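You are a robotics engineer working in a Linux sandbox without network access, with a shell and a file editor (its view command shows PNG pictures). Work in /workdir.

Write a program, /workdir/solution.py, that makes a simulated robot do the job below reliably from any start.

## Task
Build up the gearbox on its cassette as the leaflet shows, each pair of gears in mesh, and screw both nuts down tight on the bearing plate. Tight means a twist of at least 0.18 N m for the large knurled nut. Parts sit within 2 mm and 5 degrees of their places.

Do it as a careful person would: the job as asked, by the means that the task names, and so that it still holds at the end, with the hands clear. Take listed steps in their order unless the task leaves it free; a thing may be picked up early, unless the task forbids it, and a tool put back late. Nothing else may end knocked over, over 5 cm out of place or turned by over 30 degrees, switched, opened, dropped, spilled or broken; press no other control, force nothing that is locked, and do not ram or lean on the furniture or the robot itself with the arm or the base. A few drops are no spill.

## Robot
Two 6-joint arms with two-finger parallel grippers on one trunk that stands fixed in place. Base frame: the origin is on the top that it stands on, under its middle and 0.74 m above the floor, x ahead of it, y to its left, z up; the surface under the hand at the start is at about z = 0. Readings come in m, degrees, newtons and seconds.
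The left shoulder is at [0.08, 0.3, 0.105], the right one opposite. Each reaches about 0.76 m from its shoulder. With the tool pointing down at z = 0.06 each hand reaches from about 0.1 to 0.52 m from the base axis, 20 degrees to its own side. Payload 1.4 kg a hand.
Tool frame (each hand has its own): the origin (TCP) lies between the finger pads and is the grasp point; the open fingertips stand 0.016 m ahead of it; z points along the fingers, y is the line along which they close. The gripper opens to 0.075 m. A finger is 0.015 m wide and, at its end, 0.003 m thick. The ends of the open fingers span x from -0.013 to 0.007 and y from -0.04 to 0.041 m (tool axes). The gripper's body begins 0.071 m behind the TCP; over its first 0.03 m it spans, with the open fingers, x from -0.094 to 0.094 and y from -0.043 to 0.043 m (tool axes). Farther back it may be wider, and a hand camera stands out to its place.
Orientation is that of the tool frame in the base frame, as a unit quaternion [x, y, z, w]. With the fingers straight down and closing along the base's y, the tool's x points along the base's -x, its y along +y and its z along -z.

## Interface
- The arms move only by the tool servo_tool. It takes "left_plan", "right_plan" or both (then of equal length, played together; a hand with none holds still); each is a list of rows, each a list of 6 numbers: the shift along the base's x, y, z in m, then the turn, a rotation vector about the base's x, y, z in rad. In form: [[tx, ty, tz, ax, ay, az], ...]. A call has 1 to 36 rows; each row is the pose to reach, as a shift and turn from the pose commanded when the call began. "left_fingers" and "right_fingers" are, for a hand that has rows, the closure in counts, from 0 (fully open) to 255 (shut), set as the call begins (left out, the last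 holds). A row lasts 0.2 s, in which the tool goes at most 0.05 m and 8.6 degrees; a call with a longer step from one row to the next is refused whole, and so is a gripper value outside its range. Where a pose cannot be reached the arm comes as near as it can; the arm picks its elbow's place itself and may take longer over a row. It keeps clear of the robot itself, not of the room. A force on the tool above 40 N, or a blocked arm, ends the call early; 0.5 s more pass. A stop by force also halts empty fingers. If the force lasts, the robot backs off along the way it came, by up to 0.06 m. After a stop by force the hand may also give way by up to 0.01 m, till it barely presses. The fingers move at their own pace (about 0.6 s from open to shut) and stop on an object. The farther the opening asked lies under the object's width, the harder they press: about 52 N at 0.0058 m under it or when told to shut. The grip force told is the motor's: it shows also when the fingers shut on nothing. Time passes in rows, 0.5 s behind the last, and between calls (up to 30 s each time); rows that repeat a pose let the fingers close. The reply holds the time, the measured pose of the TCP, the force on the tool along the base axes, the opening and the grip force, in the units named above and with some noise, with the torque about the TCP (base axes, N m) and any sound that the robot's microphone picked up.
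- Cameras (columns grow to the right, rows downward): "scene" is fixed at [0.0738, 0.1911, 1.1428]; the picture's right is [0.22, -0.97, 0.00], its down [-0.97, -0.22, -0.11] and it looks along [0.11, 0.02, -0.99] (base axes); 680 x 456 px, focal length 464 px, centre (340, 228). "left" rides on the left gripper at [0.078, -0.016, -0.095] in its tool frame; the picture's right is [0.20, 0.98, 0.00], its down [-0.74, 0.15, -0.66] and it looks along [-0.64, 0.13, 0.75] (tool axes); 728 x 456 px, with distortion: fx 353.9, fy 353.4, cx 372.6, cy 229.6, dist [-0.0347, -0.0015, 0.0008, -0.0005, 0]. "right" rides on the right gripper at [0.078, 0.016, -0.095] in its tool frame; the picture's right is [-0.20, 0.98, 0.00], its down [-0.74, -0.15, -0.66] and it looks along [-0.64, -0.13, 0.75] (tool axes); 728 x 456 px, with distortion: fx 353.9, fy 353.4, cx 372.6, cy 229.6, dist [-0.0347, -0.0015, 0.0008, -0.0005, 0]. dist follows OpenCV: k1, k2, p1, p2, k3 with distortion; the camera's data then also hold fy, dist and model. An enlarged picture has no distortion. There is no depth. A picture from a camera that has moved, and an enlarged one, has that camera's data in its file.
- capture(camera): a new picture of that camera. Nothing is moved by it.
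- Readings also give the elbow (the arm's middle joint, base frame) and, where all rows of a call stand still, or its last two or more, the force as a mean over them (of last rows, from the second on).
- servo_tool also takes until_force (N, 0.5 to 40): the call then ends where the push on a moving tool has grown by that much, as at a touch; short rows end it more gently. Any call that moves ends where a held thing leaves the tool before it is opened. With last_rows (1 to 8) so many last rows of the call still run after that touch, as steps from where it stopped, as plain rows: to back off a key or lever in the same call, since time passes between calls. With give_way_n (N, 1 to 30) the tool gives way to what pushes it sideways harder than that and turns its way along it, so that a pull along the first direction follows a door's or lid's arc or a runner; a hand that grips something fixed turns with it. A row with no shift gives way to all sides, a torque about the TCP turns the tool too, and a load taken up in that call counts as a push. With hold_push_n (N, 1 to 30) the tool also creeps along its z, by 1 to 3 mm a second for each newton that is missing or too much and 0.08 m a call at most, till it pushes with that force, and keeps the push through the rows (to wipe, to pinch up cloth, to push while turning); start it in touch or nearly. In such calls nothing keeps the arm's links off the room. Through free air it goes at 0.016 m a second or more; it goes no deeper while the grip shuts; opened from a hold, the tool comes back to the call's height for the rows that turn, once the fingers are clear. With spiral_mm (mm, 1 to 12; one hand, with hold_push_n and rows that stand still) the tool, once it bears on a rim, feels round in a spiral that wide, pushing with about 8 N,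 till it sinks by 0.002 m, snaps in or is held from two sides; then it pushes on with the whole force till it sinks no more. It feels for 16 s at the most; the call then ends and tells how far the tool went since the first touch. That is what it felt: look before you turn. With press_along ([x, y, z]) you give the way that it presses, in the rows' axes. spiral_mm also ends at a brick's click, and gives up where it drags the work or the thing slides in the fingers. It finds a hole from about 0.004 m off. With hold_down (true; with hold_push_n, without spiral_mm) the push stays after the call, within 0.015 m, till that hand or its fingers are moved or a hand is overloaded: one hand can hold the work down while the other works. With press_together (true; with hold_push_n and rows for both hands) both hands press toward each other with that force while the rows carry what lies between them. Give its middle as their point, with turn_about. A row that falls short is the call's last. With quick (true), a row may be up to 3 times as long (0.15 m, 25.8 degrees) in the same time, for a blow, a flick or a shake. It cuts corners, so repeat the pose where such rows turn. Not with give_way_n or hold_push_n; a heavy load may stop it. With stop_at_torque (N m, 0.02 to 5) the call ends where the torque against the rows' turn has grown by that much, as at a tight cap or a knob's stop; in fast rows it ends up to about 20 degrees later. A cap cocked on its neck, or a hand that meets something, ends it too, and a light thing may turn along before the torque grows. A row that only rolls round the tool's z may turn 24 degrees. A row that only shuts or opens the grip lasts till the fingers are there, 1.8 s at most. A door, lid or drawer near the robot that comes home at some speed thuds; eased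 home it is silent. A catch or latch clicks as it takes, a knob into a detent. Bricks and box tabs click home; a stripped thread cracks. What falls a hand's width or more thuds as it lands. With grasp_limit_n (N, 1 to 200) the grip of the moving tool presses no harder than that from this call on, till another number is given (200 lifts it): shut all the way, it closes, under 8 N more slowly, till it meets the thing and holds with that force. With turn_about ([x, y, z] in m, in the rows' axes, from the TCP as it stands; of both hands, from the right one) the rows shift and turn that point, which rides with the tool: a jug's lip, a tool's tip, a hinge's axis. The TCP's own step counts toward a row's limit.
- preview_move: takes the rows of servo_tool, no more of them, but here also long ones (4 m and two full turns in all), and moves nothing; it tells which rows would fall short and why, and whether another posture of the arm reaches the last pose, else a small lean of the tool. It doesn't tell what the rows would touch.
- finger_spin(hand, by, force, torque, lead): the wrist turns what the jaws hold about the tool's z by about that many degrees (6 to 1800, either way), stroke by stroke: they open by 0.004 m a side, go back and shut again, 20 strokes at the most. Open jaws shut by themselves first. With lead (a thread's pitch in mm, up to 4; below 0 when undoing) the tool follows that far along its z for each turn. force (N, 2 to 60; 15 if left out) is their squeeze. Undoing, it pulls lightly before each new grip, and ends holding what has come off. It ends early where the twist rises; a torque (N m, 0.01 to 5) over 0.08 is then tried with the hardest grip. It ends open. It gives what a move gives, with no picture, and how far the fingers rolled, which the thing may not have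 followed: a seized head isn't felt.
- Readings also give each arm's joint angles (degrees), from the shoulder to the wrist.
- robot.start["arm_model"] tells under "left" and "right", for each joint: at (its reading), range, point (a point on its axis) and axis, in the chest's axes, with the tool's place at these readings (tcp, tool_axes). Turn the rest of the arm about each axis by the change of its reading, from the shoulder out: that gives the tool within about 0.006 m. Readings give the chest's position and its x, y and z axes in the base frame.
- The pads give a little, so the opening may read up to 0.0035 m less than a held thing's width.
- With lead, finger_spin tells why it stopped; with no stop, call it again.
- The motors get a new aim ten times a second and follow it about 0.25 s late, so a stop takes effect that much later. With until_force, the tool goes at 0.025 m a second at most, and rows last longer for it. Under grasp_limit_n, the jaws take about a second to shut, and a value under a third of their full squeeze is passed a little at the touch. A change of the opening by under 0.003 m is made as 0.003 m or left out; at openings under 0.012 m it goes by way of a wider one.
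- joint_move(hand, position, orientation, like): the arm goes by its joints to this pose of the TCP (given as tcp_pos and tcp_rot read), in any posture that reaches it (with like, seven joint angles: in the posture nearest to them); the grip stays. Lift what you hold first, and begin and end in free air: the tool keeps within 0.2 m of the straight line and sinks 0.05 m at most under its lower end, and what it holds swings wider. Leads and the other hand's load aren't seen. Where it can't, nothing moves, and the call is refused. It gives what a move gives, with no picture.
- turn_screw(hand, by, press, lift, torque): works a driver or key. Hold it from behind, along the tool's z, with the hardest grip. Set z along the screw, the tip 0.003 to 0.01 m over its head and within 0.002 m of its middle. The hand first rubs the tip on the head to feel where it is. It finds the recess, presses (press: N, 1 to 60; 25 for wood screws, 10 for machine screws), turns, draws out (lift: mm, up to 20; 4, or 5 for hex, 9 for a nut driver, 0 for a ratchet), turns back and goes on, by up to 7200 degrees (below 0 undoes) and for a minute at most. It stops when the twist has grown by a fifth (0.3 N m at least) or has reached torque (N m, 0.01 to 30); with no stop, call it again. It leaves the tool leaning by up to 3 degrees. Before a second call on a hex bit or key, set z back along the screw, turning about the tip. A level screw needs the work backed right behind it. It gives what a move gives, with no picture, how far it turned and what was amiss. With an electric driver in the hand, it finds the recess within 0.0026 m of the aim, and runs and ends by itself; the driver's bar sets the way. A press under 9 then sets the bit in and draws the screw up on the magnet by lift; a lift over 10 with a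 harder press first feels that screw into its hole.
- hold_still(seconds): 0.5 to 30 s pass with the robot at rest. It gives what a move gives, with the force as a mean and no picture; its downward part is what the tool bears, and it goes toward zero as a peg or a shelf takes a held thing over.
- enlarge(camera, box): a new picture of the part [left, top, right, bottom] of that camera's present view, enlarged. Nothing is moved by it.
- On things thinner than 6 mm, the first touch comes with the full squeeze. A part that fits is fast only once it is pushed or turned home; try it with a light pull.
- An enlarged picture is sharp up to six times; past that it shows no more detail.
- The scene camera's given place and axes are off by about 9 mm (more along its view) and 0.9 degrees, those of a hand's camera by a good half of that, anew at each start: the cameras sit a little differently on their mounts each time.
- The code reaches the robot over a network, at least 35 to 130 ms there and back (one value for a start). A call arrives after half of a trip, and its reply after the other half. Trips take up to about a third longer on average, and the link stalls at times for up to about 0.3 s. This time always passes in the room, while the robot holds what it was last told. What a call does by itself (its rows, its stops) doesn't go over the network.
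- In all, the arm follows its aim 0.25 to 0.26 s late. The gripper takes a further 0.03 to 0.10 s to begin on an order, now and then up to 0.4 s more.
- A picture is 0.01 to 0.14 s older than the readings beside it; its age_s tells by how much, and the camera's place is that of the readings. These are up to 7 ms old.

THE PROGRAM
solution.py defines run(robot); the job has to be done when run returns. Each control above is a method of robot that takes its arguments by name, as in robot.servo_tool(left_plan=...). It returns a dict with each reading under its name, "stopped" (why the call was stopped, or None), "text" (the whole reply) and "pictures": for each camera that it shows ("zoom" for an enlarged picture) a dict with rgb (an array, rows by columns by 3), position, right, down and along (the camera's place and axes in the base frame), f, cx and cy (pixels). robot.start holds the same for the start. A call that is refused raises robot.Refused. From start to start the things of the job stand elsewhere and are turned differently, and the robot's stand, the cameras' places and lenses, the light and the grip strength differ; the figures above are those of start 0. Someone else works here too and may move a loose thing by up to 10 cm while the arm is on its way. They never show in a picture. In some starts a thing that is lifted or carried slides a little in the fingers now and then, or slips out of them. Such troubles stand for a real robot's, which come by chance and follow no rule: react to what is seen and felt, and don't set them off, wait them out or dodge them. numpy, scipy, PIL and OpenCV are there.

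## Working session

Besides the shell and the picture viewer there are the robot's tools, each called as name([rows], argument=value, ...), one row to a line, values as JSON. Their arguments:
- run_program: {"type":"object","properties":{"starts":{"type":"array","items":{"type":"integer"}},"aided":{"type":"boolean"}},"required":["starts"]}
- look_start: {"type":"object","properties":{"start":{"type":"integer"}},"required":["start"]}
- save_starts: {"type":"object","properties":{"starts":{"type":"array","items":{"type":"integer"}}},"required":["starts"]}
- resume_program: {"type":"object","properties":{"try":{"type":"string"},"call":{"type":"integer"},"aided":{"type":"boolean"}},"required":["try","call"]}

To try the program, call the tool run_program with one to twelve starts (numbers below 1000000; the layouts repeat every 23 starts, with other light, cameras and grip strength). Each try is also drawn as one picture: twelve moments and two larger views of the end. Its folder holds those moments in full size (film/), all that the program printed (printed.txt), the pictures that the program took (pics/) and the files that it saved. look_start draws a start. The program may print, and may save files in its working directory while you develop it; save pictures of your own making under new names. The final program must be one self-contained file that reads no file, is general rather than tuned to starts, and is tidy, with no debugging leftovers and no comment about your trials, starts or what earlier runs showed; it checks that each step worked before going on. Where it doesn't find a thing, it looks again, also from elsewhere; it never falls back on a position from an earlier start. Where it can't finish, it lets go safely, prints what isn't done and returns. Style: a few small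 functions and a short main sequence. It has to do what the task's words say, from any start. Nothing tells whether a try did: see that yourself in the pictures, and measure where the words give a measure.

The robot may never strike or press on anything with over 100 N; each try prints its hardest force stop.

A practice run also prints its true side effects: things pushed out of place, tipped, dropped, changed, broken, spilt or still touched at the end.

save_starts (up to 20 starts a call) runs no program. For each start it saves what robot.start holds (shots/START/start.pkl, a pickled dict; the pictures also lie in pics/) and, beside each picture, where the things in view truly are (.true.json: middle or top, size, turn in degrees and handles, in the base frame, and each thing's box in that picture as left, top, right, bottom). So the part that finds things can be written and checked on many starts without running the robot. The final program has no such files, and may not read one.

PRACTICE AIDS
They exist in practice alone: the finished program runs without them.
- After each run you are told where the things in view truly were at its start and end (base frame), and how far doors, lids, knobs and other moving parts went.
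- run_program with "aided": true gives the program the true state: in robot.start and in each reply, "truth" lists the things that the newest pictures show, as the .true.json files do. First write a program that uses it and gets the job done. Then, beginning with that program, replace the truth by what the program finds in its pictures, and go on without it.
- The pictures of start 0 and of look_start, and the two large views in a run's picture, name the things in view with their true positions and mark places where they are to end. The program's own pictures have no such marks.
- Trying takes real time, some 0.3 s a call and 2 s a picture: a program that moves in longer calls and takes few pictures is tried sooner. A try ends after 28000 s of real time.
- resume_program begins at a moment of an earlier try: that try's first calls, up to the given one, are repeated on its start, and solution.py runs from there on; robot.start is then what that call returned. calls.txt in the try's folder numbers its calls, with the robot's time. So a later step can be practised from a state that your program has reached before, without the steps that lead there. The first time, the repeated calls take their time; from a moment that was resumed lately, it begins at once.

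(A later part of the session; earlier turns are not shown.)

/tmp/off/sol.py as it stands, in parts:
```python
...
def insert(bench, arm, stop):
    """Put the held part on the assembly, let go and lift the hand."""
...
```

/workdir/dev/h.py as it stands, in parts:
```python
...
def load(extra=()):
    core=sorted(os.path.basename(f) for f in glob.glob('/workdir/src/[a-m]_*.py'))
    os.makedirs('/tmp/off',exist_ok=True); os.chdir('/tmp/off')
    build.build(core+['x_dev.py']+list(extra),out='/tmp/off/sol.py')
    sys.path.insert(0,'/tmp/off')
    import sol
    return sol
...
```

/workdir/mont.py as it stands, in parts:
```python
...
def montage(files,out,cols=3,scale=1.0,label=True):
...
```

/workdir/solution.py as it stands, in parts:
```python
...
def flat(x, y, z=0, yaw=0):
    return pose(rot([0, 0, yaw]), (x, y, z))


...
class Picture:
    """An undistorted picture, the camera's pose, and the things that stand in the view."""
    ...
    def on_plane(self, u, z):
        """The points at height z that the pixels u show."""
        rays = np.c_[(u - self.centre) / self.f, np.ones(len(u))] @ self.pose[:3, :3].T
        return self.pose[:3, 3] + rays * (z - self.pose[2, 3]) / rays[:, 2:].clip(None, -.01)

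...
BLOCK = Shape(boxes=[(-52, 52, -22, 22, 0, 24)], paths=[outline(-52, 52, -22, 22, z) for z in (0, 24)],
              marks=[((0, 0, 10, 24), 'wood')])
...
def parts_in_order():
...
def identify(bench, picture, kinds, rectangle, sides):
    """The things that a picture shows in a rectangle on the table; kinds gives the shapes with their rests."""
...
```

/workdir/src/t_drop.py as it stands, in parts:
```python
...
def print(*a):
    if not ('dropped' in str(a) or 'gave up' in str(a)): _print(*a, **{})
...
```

View /tmp/m303.png

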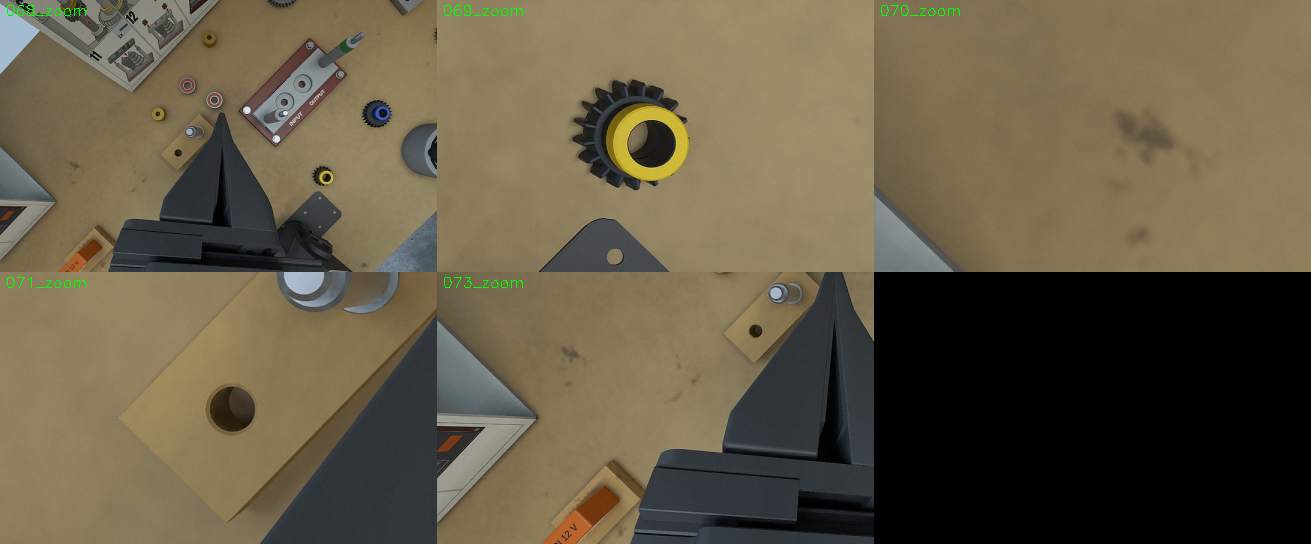

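```bash
cd /workdir && cat > dev/m1.py <<'EOF'
import sys, json, resource, time, tracemalloc, importlib.util
import numpy as np, cv2
from PIL import Image
spec=importlib.util.spec_from_file_location('S',sys.argv[1]); S=importlib.util.module_from_spec(spec); spec.loader.exec_module(S)
def rss(): return resource.getrusage(resource.RUSAGE_SELF).ru_maxrss/1024
print('after import', rss())
def pic(n,run='053_start303'):
    d=json.load(open(f'/workdir/runs/{run}/pics/{n:03d}_zoom.json')); d['rgb']=np.array(Image.open(f'/workdir/runs/{run}/pics/{n:03d}_zoom.png').convert('RGB'))
    return S.Picture(d)
p=pic(73); print(p.rgb.shape)
class B: surveyed=False; span=[0]
kinds={part.shape:part.shape.rests[:1] for part in S.parts_in_order()}; kinds[S.BLOCK]=S.BLOCK.rests[:1]
kinds.update({part.shape:part.shape.rests for part in S.parts_in_order() if 'shaft' in part.name})
c=p.on_plane(np.array([[364.,228]]),.01)[0]
for sides in ([.06,.05],[.15,.1],[.25,.1],[.25,.25]):
    tracemalloc.start(); t=time.time()
    S.identify(B,p,kinds,S.flat(c[0],c[1],0,0),np.array(sides))
    print(sides,'peak MB',tracemalloc.get_traced_memory()[1]/1e6,'rss',rss(),'t',time.time()-t); tracemalloc.stop()
EOF
python3 dev/m1.py solution.py; cat src/e_plan.py
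```

```text
after import 93.7265625
(453, 728, 3)
[0.06, 0.05] peak MB 21.591238 rss 124.73828125 t 0.595691442489624
[0.15, 0.1] peak MB 78.26099 rss 192.33984375 t 2.5356218814849854
[0.25, 0.1] peak MB 106.320776 rss 228.01171875 t 4.3325583934783936
[0.25, 0.25] peak MB 109.700217 rss 231.1484375 t 8.545529842376709
from d_arm import *


# ---------------------------------------------------------------- planning

LEANS = np.array([0, 10, -10, 20, -20, 30, -30, 40, -40, 50]) * DEG
RAISING_LEANS = np.array([-65, -70, -60, -75, -55]) * DEG  # to stand up a shaft that lies on its side
ASIDE = np.array([0, -4, 4, -8, 8, -15, 15, -22, 22, -30, 30]) * DEG  # from the mean tilt of a tumbled part
REGRIP_BY, RELEASE_BY, MESH_TWIST = .014, .006, 11 * DEG
PARK = np.array([0, -36, 80, 40, 0, 0]) * DEG
DICE = np.random.default_rng(0)


def cheapest(options):
    return min(options, key=lambda option: option[0])


def gaps(balls, things):
    """Each ball's distance from the nearest of the things."""
    P = balls[..., :3].reshape(-1, 3)
    near = np.min([shape.distance(apply(inv(W), P)) for shape, W in things], axis=0)
    return near.reshape(balls.shape[:-1]) - balls[..., 3]


def folded(arm, q):
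    """Whether the wrist comes too near the base's axis, or the hand's camera too near the upper arm."""
    T = inv(flat(.06, .3 * arm.side, .105, q[0])) @ forward(arm.side, q)
    camera = (inv(pose(rot([0, q[1], 0]), (.02, 0, 0))) @ T @ arm.given_mount)[:3, 3]
    return apply(T, -TCP)[0] < .04 or norm(camera - [0, 0, np.clip(camera[2], 0, UPPER)]) < .07


def spun(W, yaw):
    return W @ flat(0, 0, 0, yaw)


def grasp(part, lean, yaw=0):
    """The tool's pose in the part's frame, with the fingertips at the part's grip height."""
    R = rot([0, 0, yaw]) @ rot([0, np.pi - lean, 0])
    pad = np.array([-.5, 0, 12]) * MM
    under = 0 if part.tumbled else .004 * np.cos(lean) + .0055 * abs(np.sin(lean))
    return pose(R, [part.shape.middle()[0], 0, part.tip + under] - R @ pad)


def free_yaws(shape, W):
    """The turns about its own axis under which a part at W is as good to grasp."""
    return [0] if len(shape.boxes) else [0, np.pi] if abs(W[2, 2]) < .9 else np.arange(0, 360, 8) * DEG


class Stop:
    """Where the hand comes straight down to, with a part or for it, and the room that it needs there."""

    def __init__(self, part, W, taking=False, placed=False):
        clear = (part.shape.hull() @ W[2, :3]).max() - part.tip * W[2, 2] + .012
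        self.pose, self.opening, self.placed = W, part.opening() if taking else part.width + RELEASE_BY, placed
        self.lift = max(.035, clear, (part.entry + .012) * placed)
        self.swing = [-MESH_TWIST, MESH_TWIST] if placed and 'gear' in part.name else []
        self.yaws, self.leans = free_yaws(part.shape, W), LEANS


def best_yaw(arm, part, stop, G, things):
    """The cheapest turn of a part at a stop under which the arm can reach the grasp G: (cost, yaw)."""
    ranked, best = [], (np.inf, None)
    for yaw in stop.yaws:
        postures = [arm.joints(raised(spun(stop.pose, yaw) @ G, h)) for h in (0, stop.lift)]
        room = min(map(slack, postures)) / DEG  # high over a stop, the hand may fall a little short
        if room > -2 and slack(postures[0]) > 2.5 * DEG and not any(folded(arm, q) for q in postures):
            cost = .3 * abs(postures[0][5]) + max(0, 1 - room / 12) + 2 * max(0, 2.5 - room) + arm.ill_luck(postures[1])
            ranked.append((cost, yaw, postures))
    for cost, yaw, postures in sorted(ranked, key=lambda entry: entry[0]):
        if cost > best[0]:
            break
        swung = [arm.joints(spun(stop.pose, yaw + turn) @ G) for turn in stop.swing]
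        sweep = np.linspace(*(arm.balls(q, stop.opening) for q in postures), int(stop.lift / .012) + 2)
        free = gaps(np.array([*sweep, *(arm.balls(q, part.width) for q in swung)]), things)
        own = gaps(sweep[0, HAND:], [(part.shape, stop.pose)]).min()
        tips, gap = free[:, :TIPS].min(), min(free[:, TIPS:].min(), own)
        if min(tips, gap) > -.003 and all(slack(q) > DEG for q in swung):
            cost += 3 * max(0, 1 - gap / .012) ** 2 + max(0, 1 - tips / .005) + 10 * (tips < -.001 or gap < .002)
            if cost < best[0] and arm.allowed(postures[0]):
                best = cost, yaw
    return best


def plan_carry(arm, part, start, end, things):
    """How the arm best takes a part from one stop to another: (cost, grasp, the part's yaw at the start)."""
    best, leans = (np.inf, None, None), [(lean, (lean / (25 * DEG)) ** 2) for lean in end.leans]
    if not (upright(start.pose) and upright(end.pose)):
        halfway = np.outer((tilt_of(start.pose) + tilt_of(end.pose)) / 2 + ASIDE, [1, -1]).ravel()
        leans = [(lean, rank / 10) for rank, lean in enumerate(RAISING_LEANS if end.placed else halfway)]
    for lean, cost in leans:
        for G in [grasp(part, lean, yaw) for yaw in (0, np.pi)[:1 + len(part.shape.boxes)]]:
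            put = cost + best_yaw(arm, part, end, G, things)[0] if cost < best[0] else np.inf
            if put < best[0]:
                take, yaw = best_yaw(arm, part, start, G, things)
                best = cheapest([best, (put + take, G, yaw)])
    return best


def plan_stroke(arm, nut, stop, things):
    """Restrict a nut's stop to the grasp that allows the widest clockwise stroke."""
    options = []
    for lean in LEANS:
        tools = [stop.pose @ grasp(nut, lean, yaw) for yaw in np.arange(60) * 6 * DEG]
        postures = [arm.joints(T) for T in tools]
        good = [slack(q) > 4 * DEG and not folded(arm, q) and gaps(arm.balls(q, .04), things)[TIPS:].min() > .003
                for q in postures]
        for first in range(60):
            steps = next((n for n in range(26) if not good[first - n]), 26) - 1
            if steps > 5 and slack(arm.joints(raised(tools[first], stop.lift))) > 5 * DEG:
                rolls = postures[first][5] + postures[first - steps][5]
                cost = 25 / steps + (lean / (40 * DEG)) ** 2 + .02 * abs(rolls) + arm.ill_luck(postures[first])
                options.append((cost, lean, first, steps))
    if not options:
        raise Setback('the nut cannot be turned from here')
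    _, lean, first, steps = cheapest(options)
    stop.leans, stop.yaws, stop.swing = [lean], [first * 6 * DEG], [-steps * 6 * DEG]


def joint_line(side, a, b):
    """Postures from a to b, near enough to each other for half a row each."""
    probe = [forward(side, q) for q in np.linspace(a, b, 9)]
    steps = np.array([delta(B, A) for A, B in zip(probe, probe[1:])])
    rows = 8 * max(norm(steps[:, :3], axis=1).max() / .016, norm(steps[:, 3:], axis=1).max() / .058)
    return list(np.linspace(a, b, int(rows) + 2)[1:])


def detour(arm, goal, boldness):
    """Random postures to pass on the way to the goal posture; with a boldness near 1 they lie far off the direct way."""
    ups = [arm.joints(raised(arm.tool(q), min(1, 12 * boldness) * DICE.uniform(0, .14))) for q in (arm.goal, goal)]
    swerves = DICE.uniform([-.3, -.9, -.6, -.6, -.3, -.4], [.3, 0, .4, .3, .3, .4], (2, 6))
    a, b = ups + min(1, 5 * boldness) * DICE.random((2, 1)) * swerves
    if boldness > .67:
        return [a, *(np.r_[q[0], PARK[1:5], q[5]] for q in (a, b)), b]
    staggered = a + DICE.uniform(-.5, 1.5, 6).clip(0, 1) * (b - a)  # some joints go ahead of the others
    return [a, staggered, b] if boldness > .1 and DICE.random() > .3 else [a, b]


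def route(arm, goal, opening, things):
    """Postures that lead to the goal posture, clear of the things and slower near them; a load goes low and level."""
    hull = apply(arm.load[1], arm.load[0].shape.hull()) if arm.load else np.zeros((0, 3))

    def survey(postures):
        balls = np.array([np.vstack([arm.balls(q, opening), np.c_[apply(arm.tool(q), hull), hull[:, 0] * 0 + MM]])
                          for q in postures])
        return balls[..., :3], gaps(balls, things)

    def clear(postures, margin):
        spots, free = survey(postures)
        for end, gap in ends:
            margin = np.minimum(margin, np.minimum(gap - .3 * abs(gap), .01) + .15 * norm(spots - end, axis=2))
        return (free >= margin).all() and not any(folded(arm, q) for q in postures[1:])

    def through(vias):
        stops = [arm.goal, *np.clip(vias, LOW + 2 * DEG, HIGH - 2 * DEG), goal]
        return [q for a, b in zip(stops, stops[1:]) for q in joint_line(arm.side, a, b)]

    def risk(postures):
        return sum(abs(W[2, 3] - .04) + .05 * tilt_of(W) + .03 for W in (arm.tool(q) @ arm.load[1] for q in postures))

    ends = list(zip(*survey([arm.goal, goal])))
    for boldness in np.linspace(0, 1, 300):
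        vias, margin = detour(arm, goal, boldness), .03 - .02 * boldness
        path = through(vias)
        if clear(path[::5], margin) and clear(path, margin):
            break
    else:
        raise Setback('no free way for the %s arm' % arm.name)
    for _ in range(150 if arm.load else 0):
        shifts = DICE.normal([0, 0, -.01, 0, 0, 0], [.03, .03, .02, .06, .06, .15], (len(vias), 6))
        shifts *= DICE.random((len(vias), 1))
        moved = [arm.joints(nudge(arm.tool(q), shift)) for q, shift in zip(vias, shifts)]
        other = through(moved)
        if risk(other) < risk(path) and all(clear(other[::stride], min(margin, .02)) for stride in (5, 1)):
            vias, path = moved, other
    log('route', round(boldness * 300), len(path))  # DEV
    return [q for i, (q, gap) in enumerate(zip(path, survey(path)[1])) if i % 2 or gap.min() < .03]
```

```bash
cd /workdir && head -30 src/a_geom.py && cat sub.py && cat runs/053_start321/printed.txt && grep -n -i "joint_move\|finger_spin\|preview" runs/053_start321/calls.txt | head -30; cat dev/around.py; cat src/h_work.py
```

```text
"""Builds up the gearbox on its cassette, and screws both nuts down tight.

The nearer arm is calibrated on the cassette with its own camera, and the parts are found by fitting
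their edges to its pictures. Each part is then taken, measured in the fingers, put on in the order
of the leaflet, and looked at in its place. The main sequence is run(), at the end.
"""
from itertools import takewhile

import cv2
import numpy as np
from numpy.linalg import inv, norm
from scipy.optimize import least_squares
from scipy.spatial.transform import Rotation

MM, DEG = 1e-3, np.pi / 180


# ---------------------------------------------------------------- poses

def rot(v):
    return cv2.Rodrigues(np.array(v, float))[0]


def rotvec(R):
    return Rotation.from_matrix(R).as_rotvec()


def pose(R=np.eye(3), p=(0, 0, 0)):
    T = np.eye(4)
    T[:3, :3], T[:3, 3] = R, p
def sub(f,a,b):
    s=open('/workdir/src/'+f).read(); assert s.count(a)==1,(f,s.count(a),a); open('/workdir/src/'+f,'w').write(s.replace(a,b))
def between(f,a,b,new):
    s=open('/workdir/src/'+f).read(); i=s.index(a); j=s.index(b,i+1) if b else len(s); open('/workdir/src/'+f,'w').write(s[:i]+new+s[j:])
bearing: the fingers have missed their grip; trying again
bearing: the part is not in the fingers; trying again
bearing: the part is not where it was; trying again
nut: the wrist feels a twist of 0.41 N m
nut: the wrist feels a twist of 0.40 N m
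All parts are in their places, and both nuts are tight.
116:116 268.4 s joint_move
150:150 346.5 s joint_move
155:155 352.9 s preview_move
156:156 353.2 s preview_move
185:185 400.1 s joint_move
208:208 434.3 s joint_move
233:233 471.9 s joint_move
266:266 528.5 s joint_move
271:271 536.4 s preview_move
272:272 536.7 s preview_move
277:277 544.0 s preview_move
298:298 580.4 s joint_move
315:315 607.9 s joint_move
330:330 638.6 s joint_move
335:335 646.0 s preview_move
336:336 646.4 s preview_move
342:342 653.0 s preview_move
362:362 684.5 s joint_move
389:389 726.5 s joint_move
394:394 732.3 s preview_move
395:395 732.6 s preview_move
396:396 732.9 s preview_move
397:397 733.1 s preview_move
398:398 733.4 s preview_move
399:399 733.7 s preview_move
400:400 734.0 s preview_move
405:405 743.6 s preview_move
425:425 774.6 s joint_move
430:430 780.9 s preview_move
431:431 781.2 s preview_move
import sys,glob; sys.path.insert(0,'/workdir'); import mont
run=sys.argv[1]; calls=[l.split() for l in open('/workdir/runs/%s/calls.txt'%run)]
ens=[int(c[0]) for c in calls if c[3]=='enlarge']
files=sorted(glob.glob('/workdir/runs/%s/pics/*_zoom.png'%run),key=lambda f:int(f.split('/')[-1].split('_')[0]))
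print(len(ens),len(files)); fs=[]
for a in map(int,sys.argv[2:]):
    i=next(i for i,n in enumerate(ens) if n>a); fs+=files[i-1:i+4]
mont.montage(fs,'/workdir/view/n1.png',5,.42)
from g_find import *


# ---------------------------------------------------------------- choosing the next carry

def place_of(bench, part):
    stop = Stop(part, raised(bench.cassette @ part.place, part.short), placed=True)
    if part.shape is NUT:
        plan_stroke(bench.arms[0], part, stop, bench.obstacles(bench.arms[0], part))
    return stop


def whereabouts(bench, part):
    return Stop(part, part.pose, taking=True, placed=norm(delta(part.pose, bench.cassette @ part.place)[:2]) < .008)


def roomy(bench, part, W, margin):
    hull = apply(W, part.shape.hull())
    return gaps(np.c_[hull, np.full(len(hull), margin)], bench.solids(part) + [(STAND, np.eye(4))]).min() > 0


def free_spots(bench, part):
    """Random poses on the table, well clear of everything, at which the part may be put down."""
    spots = DICE.uniform([.12, min(bench.span), 0], [.42, max(bench.span), 2 * np.pi], (400, 3))
    rest = min(part.shape.rests, key=lambda rest: abs(tilt_of(rest) - tilt_of(part.pose)))
    return (W for W in (flat(x, y, 0, yaw) @ rest for x, y, yaw in spots) if roomy(bench, part, W, .025))


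def righted(bench, part, W):
    """Stops for a tumbled part from which it tips upright; a nut that is upside down is first laid on its side."""
    rest, (x, y, _) = part.shape.lying(30 * DEG), apply(W, part.shape.middle())
    if tilt_of(W) > 135 * DEG:
        rest = part.shape.rests[1] if part.shape is NUT else raised(part.shape.lying(66 * DEG), .072 - part.width / 2)
    outward = np.arctan2(y - .3 * bench.arms[0].side, x - .06)
    poses = [flat(x, y, 0, outward + yaw * DEG) @ rest for yaw in range(0, 360, 60)]
    return [Stop(part, V) for V in poses if roomy(bench, part, flat(x, y), .015)]


def choose(bench, part):
    """The next carry: (arm, grasp, the part's yaw, stop). It leads on toward the part's place, or to a new grasp."""
    def onward(start):
        stops = righted(bench, part, start.pose) if part.tumbled else [place]
        carries = [(*plan_carry(main, part, start, stop, things), main, stop) for stop in stops]
        return cheapest([(np.inf, None, None, None, None)] + carries)

    part.choose_grip()
    main, start, place = bench.arms[0], whereabouts(bench, part), place_of(bench, part)
    things = bench.obstacles(main, part)
    least = plan_carry(main, part, place, place, things)[0] / 2 if upright(part.pose) else 0
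    best, toll = onward(start), 2 * part.set_downs ** 2
    for arm in bench.arms:
        toll += 20 if 'shaft' in part.name and upright(part.pose) else 3
        if best[0] <= least + toll + 1 or plan_carry(arm, part, start, start, bench.obstacles(arm, part))[1] is None:
            continue
        calibrate(bench, arm)
        for count, W in enumerate(free_spots(bench, part)):
            if best[0] < least + toll + 1 + count / 15 or count > 60:
                break
            spot = Stop(part, W)
            cost, G, yaw = plan_carry(arm, part, start, spot, bench.obstacles(arm, part))
            if cost + toll < best[0]:
                best = cheapest([best, (cost + toll + onward(Stop(part, W, taking=True))[0], G, yaw, arm, spot)])
    cost, G, yaw, arm, stop = best
    if G is None:
        part.pose = None
        raise Setback('no grasp was found')
    log('choose', part.name, arm.name, 'cost %.1f lean %.0f' % (cost, np.arccos(-G[2, 2]) / DEG), 'placed' if stop.placed else stop.pose[:2, 3])  # DEV
    return arm, G, yaw, stop


# ---------------------------------------------------------------- taking and carrying

def holding(arm):
    return arm.width > .006


def grip(arm, part):
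    """Shut the fingers on a part; if their opening is not its width, let go again."""
    arm.wait(5, 0)
    if abs(arm.width - part.width + .001) > .004:
        arm.wait(3, max(part.opening(), arm.width + RELEASE_BY))
        raise Setback('the fingers have missed their grip')


def in_hand(arm):
    """Look how the part sits in the fingers, even if it has slid; tells whether it could be made out."""
    if not holding(arm):
        raise Setback('the part is not in the fingers')
    (part, H), T = arm.load, arm.tool()
    picture, long = look_at(arm, part.shape, T @ H), part.shape.size().max() > .1
    pivots = [pose(rot([0, angle * DEG, 0])) for angle in (range(-16, 17, 2) if long else [0])]
    moves = lattice((.01, 0, .01), .001) @ T[:3, :3].T
    slid = [slide([picture], part.shape, [T @ pivot @ H @ flat(0, 0, -drop) for pivot in pivots], moves)
            for drop in ((0, .014, .028) if part.shape.slender else [0])]
    spread = np.kron(np.eye(2), T[:3, :3]) * [.002, .0007, .002, .015, .04, .02 if part.shape is PLATE else .001]
    W, _, score = max((fit([picture], part.shape, guess, spread @ spread.T) for guess in (T @ H, *slid)),
                      key=lambda found: found[2] - min(.1, 10 * norm(delta(found[0], T @ H)[:3])))
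    log('in hand', round(score, 2), mmdeg(delta(inv(T) @ W, H))); show('hand ' + part.name, picture, (part.shape, W))  # DEV
    if score > .42:
        arm.load = part, inv(T) @ W
    return score > .42


def take(bench, arm, part, G, yaw):
    """Go over the part, look at it and round it again, grasp it and lift it."""
    stop = whereabouts(bench, part)
    bench.travel(arm, arm.joints(raised(spun(stop.pose, yaw) @ G, stop.lift)), stop.opening)
    picture = look_at(arm, part.shape, part.pose, bench.solids(part), .05)
    W, score = locate(picture, part.shape, [part.pose], lattice((.015, .015, 0), .001), .001)
    log('found', round(score, 2), mmdeg(delta(W, part.pose))); show('take ' + part.name, picture, (part.shape, W))  # DEV
    part.pose = W if score > (.45 if upright(W) else .33) else None
    notice(bench, arm)
    if part.pose is not W:
        raise Setback('the part is not where it was')
    stop.pose, stop.yaws, T = W, [yaw], spun(W, yaw) @ G
    if best_yaw(arm, part, stop, G, bench.obstacles(arm, part))[1] is None:
        raise Setback('the part needs another grasp')
    try:
        arm.go(raised(T, stop.lift))
        arm.settle(T, (.01, .004))
        grip(arm, part)
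        arm.load = part, inv(G)
    finally:
        arm.go(raised(T, stop.lift))
    if not in_hand(arm) or norm(delta(arm.load[1], inv(G))[:3]) > .016:
        raise Setback('the part has slid in the fingers')


def hover(bench, arm, stop):
    """Carry the held part over a stop; gives its pose there, turned as suits the arm."""
    for _ in range(4):
        part, H = arm.load
        _, yaw = best_yaw(arm, part, stop, inv(H), bench.obstacles(arm))
        if yaw is None:
            break
        bench.travel(arm, arm.joints(raised(spun(stop.pose, yaw), stop.lift) @ inv(H)))
        if (in_hand(arm) or not stop.placed) and norm(delta(arm.load[1], H) * [1, 1, 1, .05, .05, .05]) < .005:
            return spun(stop.pose, yaw)
    raise Setback('the part sits badly in the fingers')


def release(arm):
    part, _ = arm.load
    arm.relax()
    arm.wait(3, part.width + RELEASE_BY)
    arm.load = None


def set_down(bench, arm, stop):
    W = hover(bench, arm, stop)
    part, H = arm.load
    try:
        arm.settle(raised(W, part.entry * stop.placed + .002) @ inv(H))
        arm.go(raised(W, -.004) @ inv(H), .003)
        release(arm)
        part.pose, part.set_downs = W if upright(part.pose) else None, part.set_downs + 1
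    finally:
        arm.go(raised(W, stop.lift) @ inv(H))


# ---------------------------------------------------------------- fitting

TIGHT = .18 + .15  # N m: the twist asked for, and what the wrist's friction adds to its reading
# Heights over a gear's place and twists that work its teeth in between those of its mate.
MESH = [(.006, 0), (.004, 0), (.002, .5), (0, 1), (-.001, 1), (-.002, .5), (-.003, 0), (-.004, -.5), (-.005, -1),
        (-.005, -1), (-.006, -.5), (-.007, 0), (-.008, .5), (-.008, .5), (-.008, -.2), (-.008, 0)]


def move_load(arm, poses, **options):
    """Lead the held part through poses; gives the height at which it has come to rest."""
    _, H = arm.load
    if arm.follow([W @ inv(H) for W in poses], **options) and not holding(arm):
        raise Setback('the part has left the fingers')
    return (arm.tool() @ H)[2, 3]


def stir(arm, W, limit):
    """Lead the held part round W in widening circles; tells whether it has sunk below the height limit."""
    for radius in np.arange(1.5, 6) * MM:
        log('stir', radius, round((arm.tool() @ arm.load[1])[2, 3] - limit, 4))  # DEV
        if move_load(arm, [flat(*shift) @ W for shift in circle(0, 0, radius, 0, 10)] + [W]) < limit:
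            return True
    return False


def lower(arm, goal):
    """Let the held part down to goal, stirring where it sticks and twisting a gear into mesh; tells if it got there."""
    part, H = arm.load
    here, gear = part.entry, 'gear' in part.name
    overlap = max(0, part.tip - apply(inv(H), FINGER[2] * MM)[2]) if part.short else 0
    for h in [*np.arange(part.entry - .008, .009, -.017), .009 if gear else -.005]:
        way = line(raised(goal, here), raised(goal, h), .003)
        here, limit = h, goal[2, 3] + max(h + .005, .0025 + overlap)
        if (move_load(arm, way) > limit or part.short) and not stir(arm, way[-1], limit):
            return False
    for side in (1, -1, 1) * gear:
        left = move_load(arm, [spun(raised(goal, h), side * twist * MESH_TWIST) for h, twist in MESH]) - goal[2, 3]
        log('mesh', round(left, 4))  # DEV
        if left < .0035:
            return True
    return not gear


def turn(arm, W, G, yaw, **options):
    """Turn the hand about the axis of a nut at W, till it has the grasp G of it at that yaw."""
    now = (yaw_of(inv(W) @ arm.tool() @ inv(G)) - 1) % (-2 * np.pi) + 1
    return arm.follow([spun(W, a) @ G for a in np.linspace(now, yaw, int(abs(yaw - now) / .12) + 2)], **options)


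def catch_thread(arm, goal, angle):
    """Set the held nut on its stud and give it a first stroke; tells whether it then resists a light pull."""
    nut, H = arm.load
    pressed = raised(goal, nut.entry - .004)
    move_load(arm, line(raised(goal, nut.entry), pressed, .002))
    turn(arm, pressed, inv(H), angle, stop_at_torque=.25)
    T = arm.tool()
    arm.follow([raised(T, h) for h in (0, .002, .004, .006)])
    caught = (arm.tool() - T)[2, 3] < .003 and holding(arm)
    log('pull', round((T @ H - goal)[2, 3], 4), round((arm.tool() - T)[2, 3], 4))  # DEV
    if caught:
        arm.relax()
        arm.wait(3, nut.width + REGRIP_BY)
    turn(arm, raised(goal, nut.entry + .004 * (not caught)), inv(H), 0)
    return caught


def insert(bench, arm, stop):
    """Put the held part on the assembly, let go and lift the hand."""
    part, _ = arm.load
    for _ in range(3):
        W = hover(bench, arm, stop)
        goal, G = sight_assembly(bench, arm) @ inv(bench.cassette) @ W, inv(arm.load[1])
        try:
            arm.settle(raised(goal, part.entry + .002) @ G)
            if catch_thread(arm, goal, *stop.swing) if part.shape is NUT else lower(arm, goal):
                return release(arm)
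        finally:
            arm.follow(line(arm.tool(), raised(goal, stop.lift) @ G, .008) + [raised(goal, stop.lift) @ G] * 2)
    raise Setback('the part does not go in')


def tighten(arm, axis):
    """Twist the held nut on as hard as the fingers can, and let go; tells whether the wrist felt it to be tight."""
    T, twists = arm.tool(), []
    for angle in np.arange(2, 21, 2) * DEG:
        arm.follow([spun(axis, -angle) @ inv(axis) @ T] * 2)
        twists.append(abs(arm.reply[arm.name + '_torque'][2]))
    log('tighten', twists)  # DEV
    arm.relax()
    twist = np.mean(sorted(twists)[-4:])
    print('nut: the wrist feels a twist of %.2f N m' % twist)
    return twist > TIGHT


def screw(bench, arm, nut):
    """Run a nut that sits on its stud down, stroke by stroke; tells whether it has become tight."""
    stop = place_of(bench, nut)
    (angle,), G = stop.swing, grasp(nut, *stop.leans, *stop.yaws)
    bench.travel(arm, arm.joints(raised(stop.pose, stop.lift) @ G), nut.width + REGRIP_BY)
    goal, height = sight_assembly(bench, arm) @ nut.place, np.clip((nut.pose - stop.pose)[2, 3], 0, nut.entry)
    step = PITCH * MM * -angle / (2 * np.pi)
    try:
        arm.settle(raised(goal, height) @ G, (.012, .005))
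        for _ in range(int(1.3 * nut.entry / step)):
            grip(arm, nut)
            log('stroke', round(height, 4), mmdeg(delta(arm.tool(), raised(goal, height) @ G)))  # DEV
            tight = turn(arm, raised(goal, height), G, angle, stop_at_torque=.25) and tighten(arm, goal)
            height = max(0, height - step)
            arm.wait(3, nut.width + REGRIP_BY)
            turn(arm, raised(goal, height), G, 0)
            if tight:
                return True
        return False
    finally:
        arm.wait(3, nut.width + REGRIP_BY)
        arm.follow(line(arm.tool(), raised(goal, stop.lift) @ G, .008) + [raised(goal, stop.lift) @ G] * 2)


# ---------------------------------------------------------------- the job

def recover(bench):
    """After a setback: put a held part back where it was taken from, or note that it is lost."""
    arm = bench.busy
    if arm and arm.load:
        part, _ = arm.load
        arm.wait()
        if holding(arm):
            set_down(bench, arm, whereabouts(bench, part))
        else:
            arm.load, part.pose = None, None


def advance(bench, part):
    """One carry of a part; tells whether it then is in its place."""
    if part.pose is None:
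        search(bench, [part], bench.busy.tool()[:3, 3])
    if part.pose is None:
        raise Setback('the part was not found')
    if part.shape is NUT and whereabouts(bench, part).placed:
        arm = bench.arms[0]
        fast = screw(bench, arm, part)
    else:
        arm, G, yaw, stop = choose(bench, part)
        take(bench, arm, part, G, yaw)
        if not stop.placed:
            set_down(bench, arm, stop)
            return False
        insert(bench, arm, stop)
        fast = part.shape is not NUT
    part.pose = None
    height = check_seat(bench, arm, part)
    return fast and height is not None and height < .003


def insist(bench, what, step, *things):
    """Repeat a step till it tells of success, getting over setbacks on the way."""
    checkpoint(bench, what)  # DEV
    for arm in bench.arms:
        arm.mishaps = []
    for _ in range(10):
        try:
            recover(bench)
            if step(bench, *things):
                return
        except (Setback, bench.arms[0].robot.Refused) as why:
            print('%s: %s; trying again' % (what, why))
            log('SETBACK', why)  # DEV
            for arm in bench.arms:
                arm.mishaps.append(arm.q)
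    raise Setback('%s: too many tries' % what)


def survey(bench):
    """Find the cassette, calibrate the nearer arm on it, and look for the leaflet and all parts."""
    if bench.cassette is None:
        find_cassette(bench)
    pictures = calibrate(bench, bench.arms[0])
    if not bench.furniture:
        find_leaflet(bench, pictures)
    search(bench, bench.loose)
    bench.surveyed = True
    return True


def clear_hands(bench):
    bench.park()
    return True


def run(robot):
    robot = Counted(robot)  # DEV
    if robot.start['t'] > 1: return resumed(robot)  # DEV
    bench = Bench(robot)
    try:
        for arm in bench.arms:
            wake(arm)
        insist(bench, 'survey', survey)
        for part in list(bench.loose):
            insist(bench, part.name, advance, part)
            bench.add(part)
        print('All parts are in their places, and both nuts are tight.')
    except (Setback, robot.Refused) as why:
        print('Stopped at %s. Not done: %s.' % (why, ', '.join(part.name for part in bench.loose)))
    try:
        insist(bench, 'parking', clear_hands)
    except Setback as why:
        print('Stopped at %s.' % why)
    checkpoint(bench, 'END')  # DEV
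```

View /workdir/runs/053_start321/film.png

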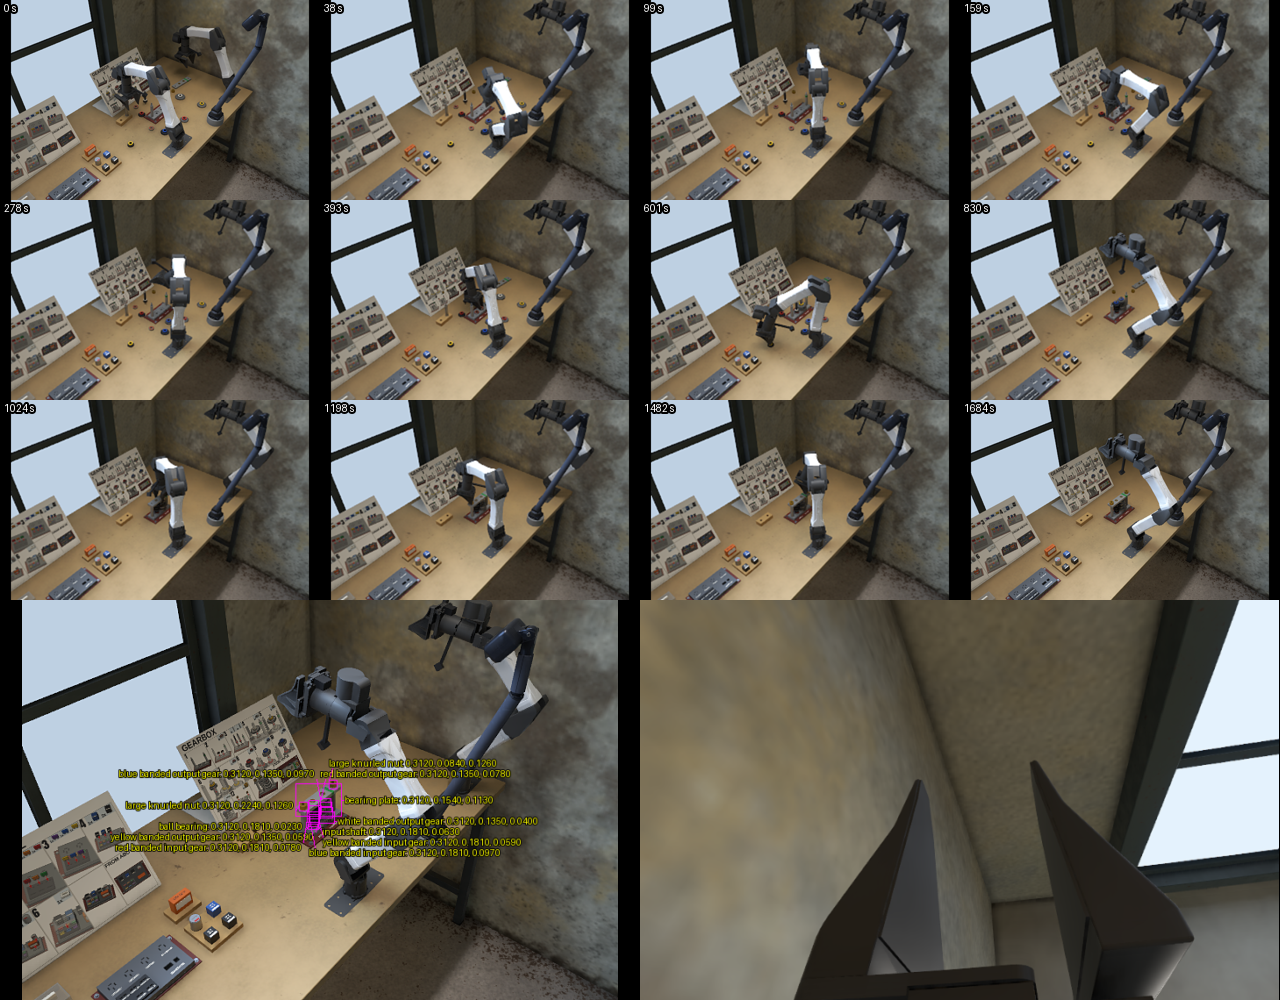

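```bash
cd /workdir && sed -n 70,190p runs/053_start321/calls.txt | awk '{printf "%s:%s:%s  ", $1,$2,substr($4,1,5)} NR%8==0{print ""}'; echo; python3 - <<'EOF'
import sys,glob; sys.path.insert(0,'/workdir'); import mont
run='053_start321'; calls=[l.split() for l in open('/workdir/runs/%s/calls.txt'%run)]
ens=[int(c[0]) for c in calls if c[3]=='enlarge']
files=sorted(glob.glob('/workdir/runs/%s/pics/*_zoom.png'%run),key=lambda f:int(f.split('/')[-1].split('_')[0]))
sel=[(n,f) for n,f in zip(ens,files) if 85<n<156]
print([(n,f.split('/')[-1][:3]) for n,f in sel])
mont.montage([f for n,f in sel][:42],'/workdir/view/n1.png',6,.33)
EOF
```

```text
70:163.7:enlar  71:164.2:enlar  72:168.2:enlar  73:169.3:enlar  74:173.0:enlar  75:189.8:servo  76:192.4:servo  77:192.7:enlar  
78:193.2:enlar  79:199.1:servo  80:199.3:enlar  81:199.8:enlar  82:201.0:enlar  83:205.1:enlar  84:206.9:enlar  85:208.8:enlar  
86:209.2:enlar  87:217.3:enlar  88:229.9:servo  89:230.2:enlar  90:230.6:enlar  91:231.1:enlar  92:231.6:enlar  93:233.4:servo  
94:235.4:servo  95:236.5:servo  96:237.7:servo  97:238.8:servo  98:240.0:servo  99:241.7:servo  100:243.3:servo  101:244.7:servo  
102:250.2:servo  103:250.4:enlar  104:251.1:enlar  105:251.9:enlar  106:254.0:enlar  107:255.7:enlar  108:257.6:servo  109:259.7:servo  
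110:260.9:servo  111:262.0:servo  112:263.2:servo  113:264.3:servo  114:266.1:servo  115:267.4:servo  116:268.4:joint  117:269.5:servo  
118:278.1:servo  119:279.5:servo  120:279.7:enlar  121:280.1:enlar  122:280.6:enlar  123:281.6:enlar  124:283.6:enlar  125:297.7:servo  
126:302.6:servo  127:302.8:enlar  128:303.3:enlar  129:303.6:enlar  130:305.9:enlar  131:306.6:enlar  132:308.1:servo  133:310.2:servo  
134:311.4:servo  135:312.6:servo  136:313.8:servo  137:315.1:servo  138:316.9:servo  139:318.3:servo  140:318.6:enlar  141:333.6:servo  
142:335.8:servo  143:336.0:enlar  144:336.5:enlar  145:338.5:servo  146:339.8:servo  147:340.9:servo  148:342.5:servo  149:345.4:servo  
150:346.5:joint  151:348.1:servo  152:350.2:servo  153:350.6:enlar  154:351.1:enlar  155:352.9:previ  156:353.2:previ  157:358.4:servo  
158:358.7:enlar  159:359.2:enlar  160:359.6:enlar  161:360.2:enlar  162:362.0:enlar  163:364.5:enlar  164:369.4:servo  165:369.7:enlar  
166:370.3:enlar  167:370.7:enlar  168:373.1:servo  169:375.1:servo  170:376.2:servo  171:377.4:servo  172:379.1:servo  173:380.5:servo  
174:380.7:enlar  175:387.0:servo  176:387.3:enlar  177:387.6:enlar  178:389.8:servo  179:391.0:servo  180:392.2:servo  181:393.3:servo  
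182:394.6:servo  183:396.2:servo  184:399.2:servo  185:400.1:joint  186:401.6:servo  187:403.8:servo  188:404.0:enlar  189:404.4:enlar  
190:409.2:servo  
[(86, '109'), (87, '110'), (89, '114'), (90, '115'), (91, '116'), (92, '117'), (103, '129'), (104, '130'), (105, '131'), (106, '132'), (107, '133'), (120, '148'), (121, '149'), (122, '150'), (123, '151'), (124, '152'), (127, '156'), (128, '157'), (129, '158'), (130, '159'), (131, '160'), (140, '170'), (143, '174'), (144, '175'), (153, '184'), (154, '185')]
```

View /workdir/view/n1.png

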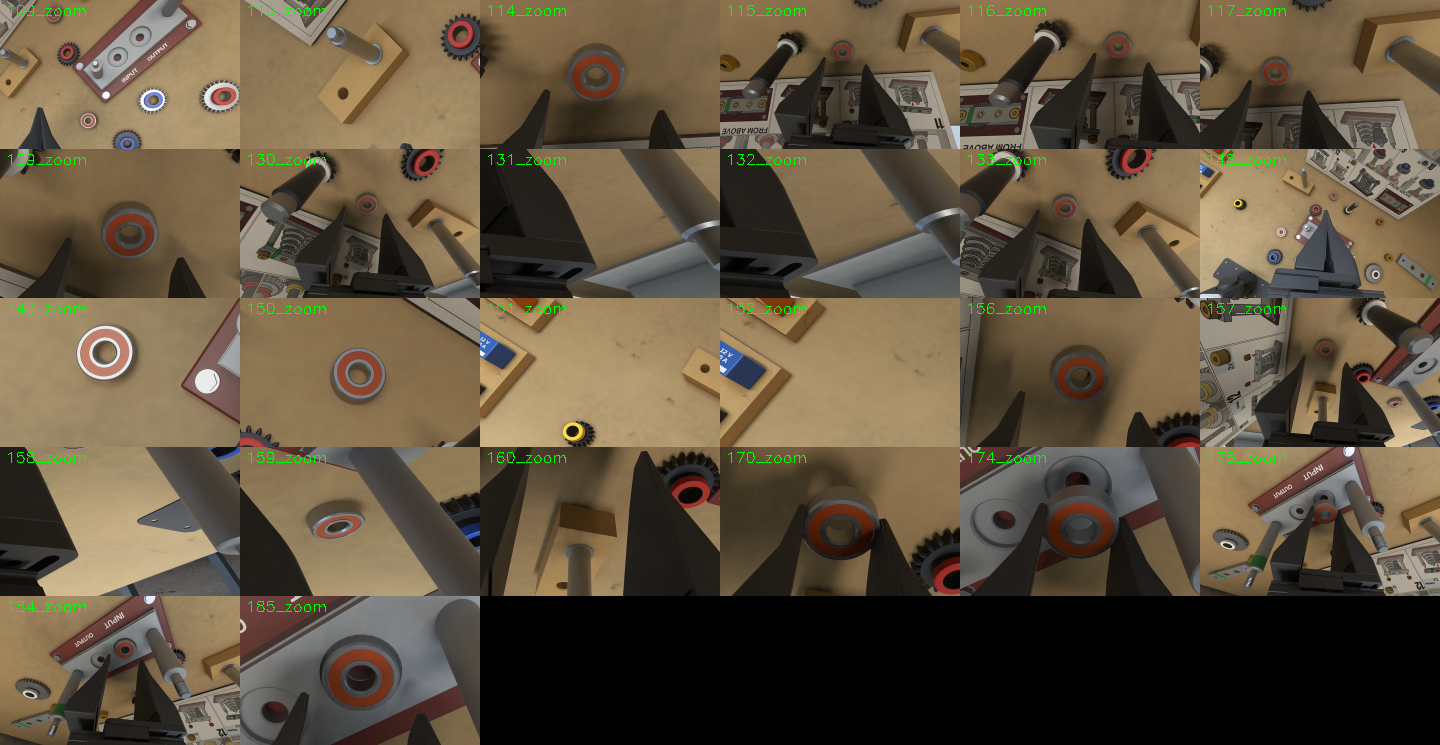

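```bash
cd /workdir && cat build.py && ls src && cat src/dev*.py src/*head* 2>/dev/null | head -120; cat lg.sh; grep -n "known_slopes\|slopes" src/*.py
```

```text
import sys,re
def build(files,dev=True,out='/workdir/solution.py'):
    s=''
    for f in files:
        for l in open('/workdir/src/'+f):
            if re.match(r'from [a-z]_\w+ import \*',l): continue
            if not dev and l.rstrip().endswith('# DEV'): continue
            s+=l
    s=re.sub(r'\n{4,}','\n\n\n',s)
    open(out,'w').write(s)
if __name__=='__main__':
    import glob,os
    core=sorted(os.path.basename(f) for f in glob.glob('/workdir/src/[a-m]_*.py'))
    if sys.argv[1:]==['final']: build(core,False)
    else: build(core+['x_dev.py']+sys.argv[1:])
a_geom.py
b_vision.py
c_parts.py
d_arm.py
e_plan.py
f_bench.py
g_find.py
h_work.py
t_drop.py
t_flip.py
t_probe.py
x_dev.py
#!/bin/bash
# lg.sh run [from-pattern]
grep -vE "^  t|^route|solved|^sighting|^mount|^spot|   miss" runs/$1/log.txt | sed -E 's/ +/ /g' | cut -c1-${W:-150}
src/b_vision.py:129:        self.screens, self.known_slopes = [], {}
src/b_vision.py:140:    def slopes(self, blur):
src/b_vision.py:141:        if blur not in self.known_slopes:
src/b_vision.py:143:            self.known_slopes[blur] = [cv2.Sobel(soft, -1, *axis) / 8 for axis in ((1, 0), (0, 1))]
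src/b_vision.py:144:        return self.known_slopes[blur]
src/b_vision.py:230:            gx, gy = (sample(image, U) for image in picture.slopes(round(blur)))
src/g_find.py:19:    strong = (norm(np.dstack(picture.slopes(1)), axis=2) > .2) & (picture.free > 0)
```

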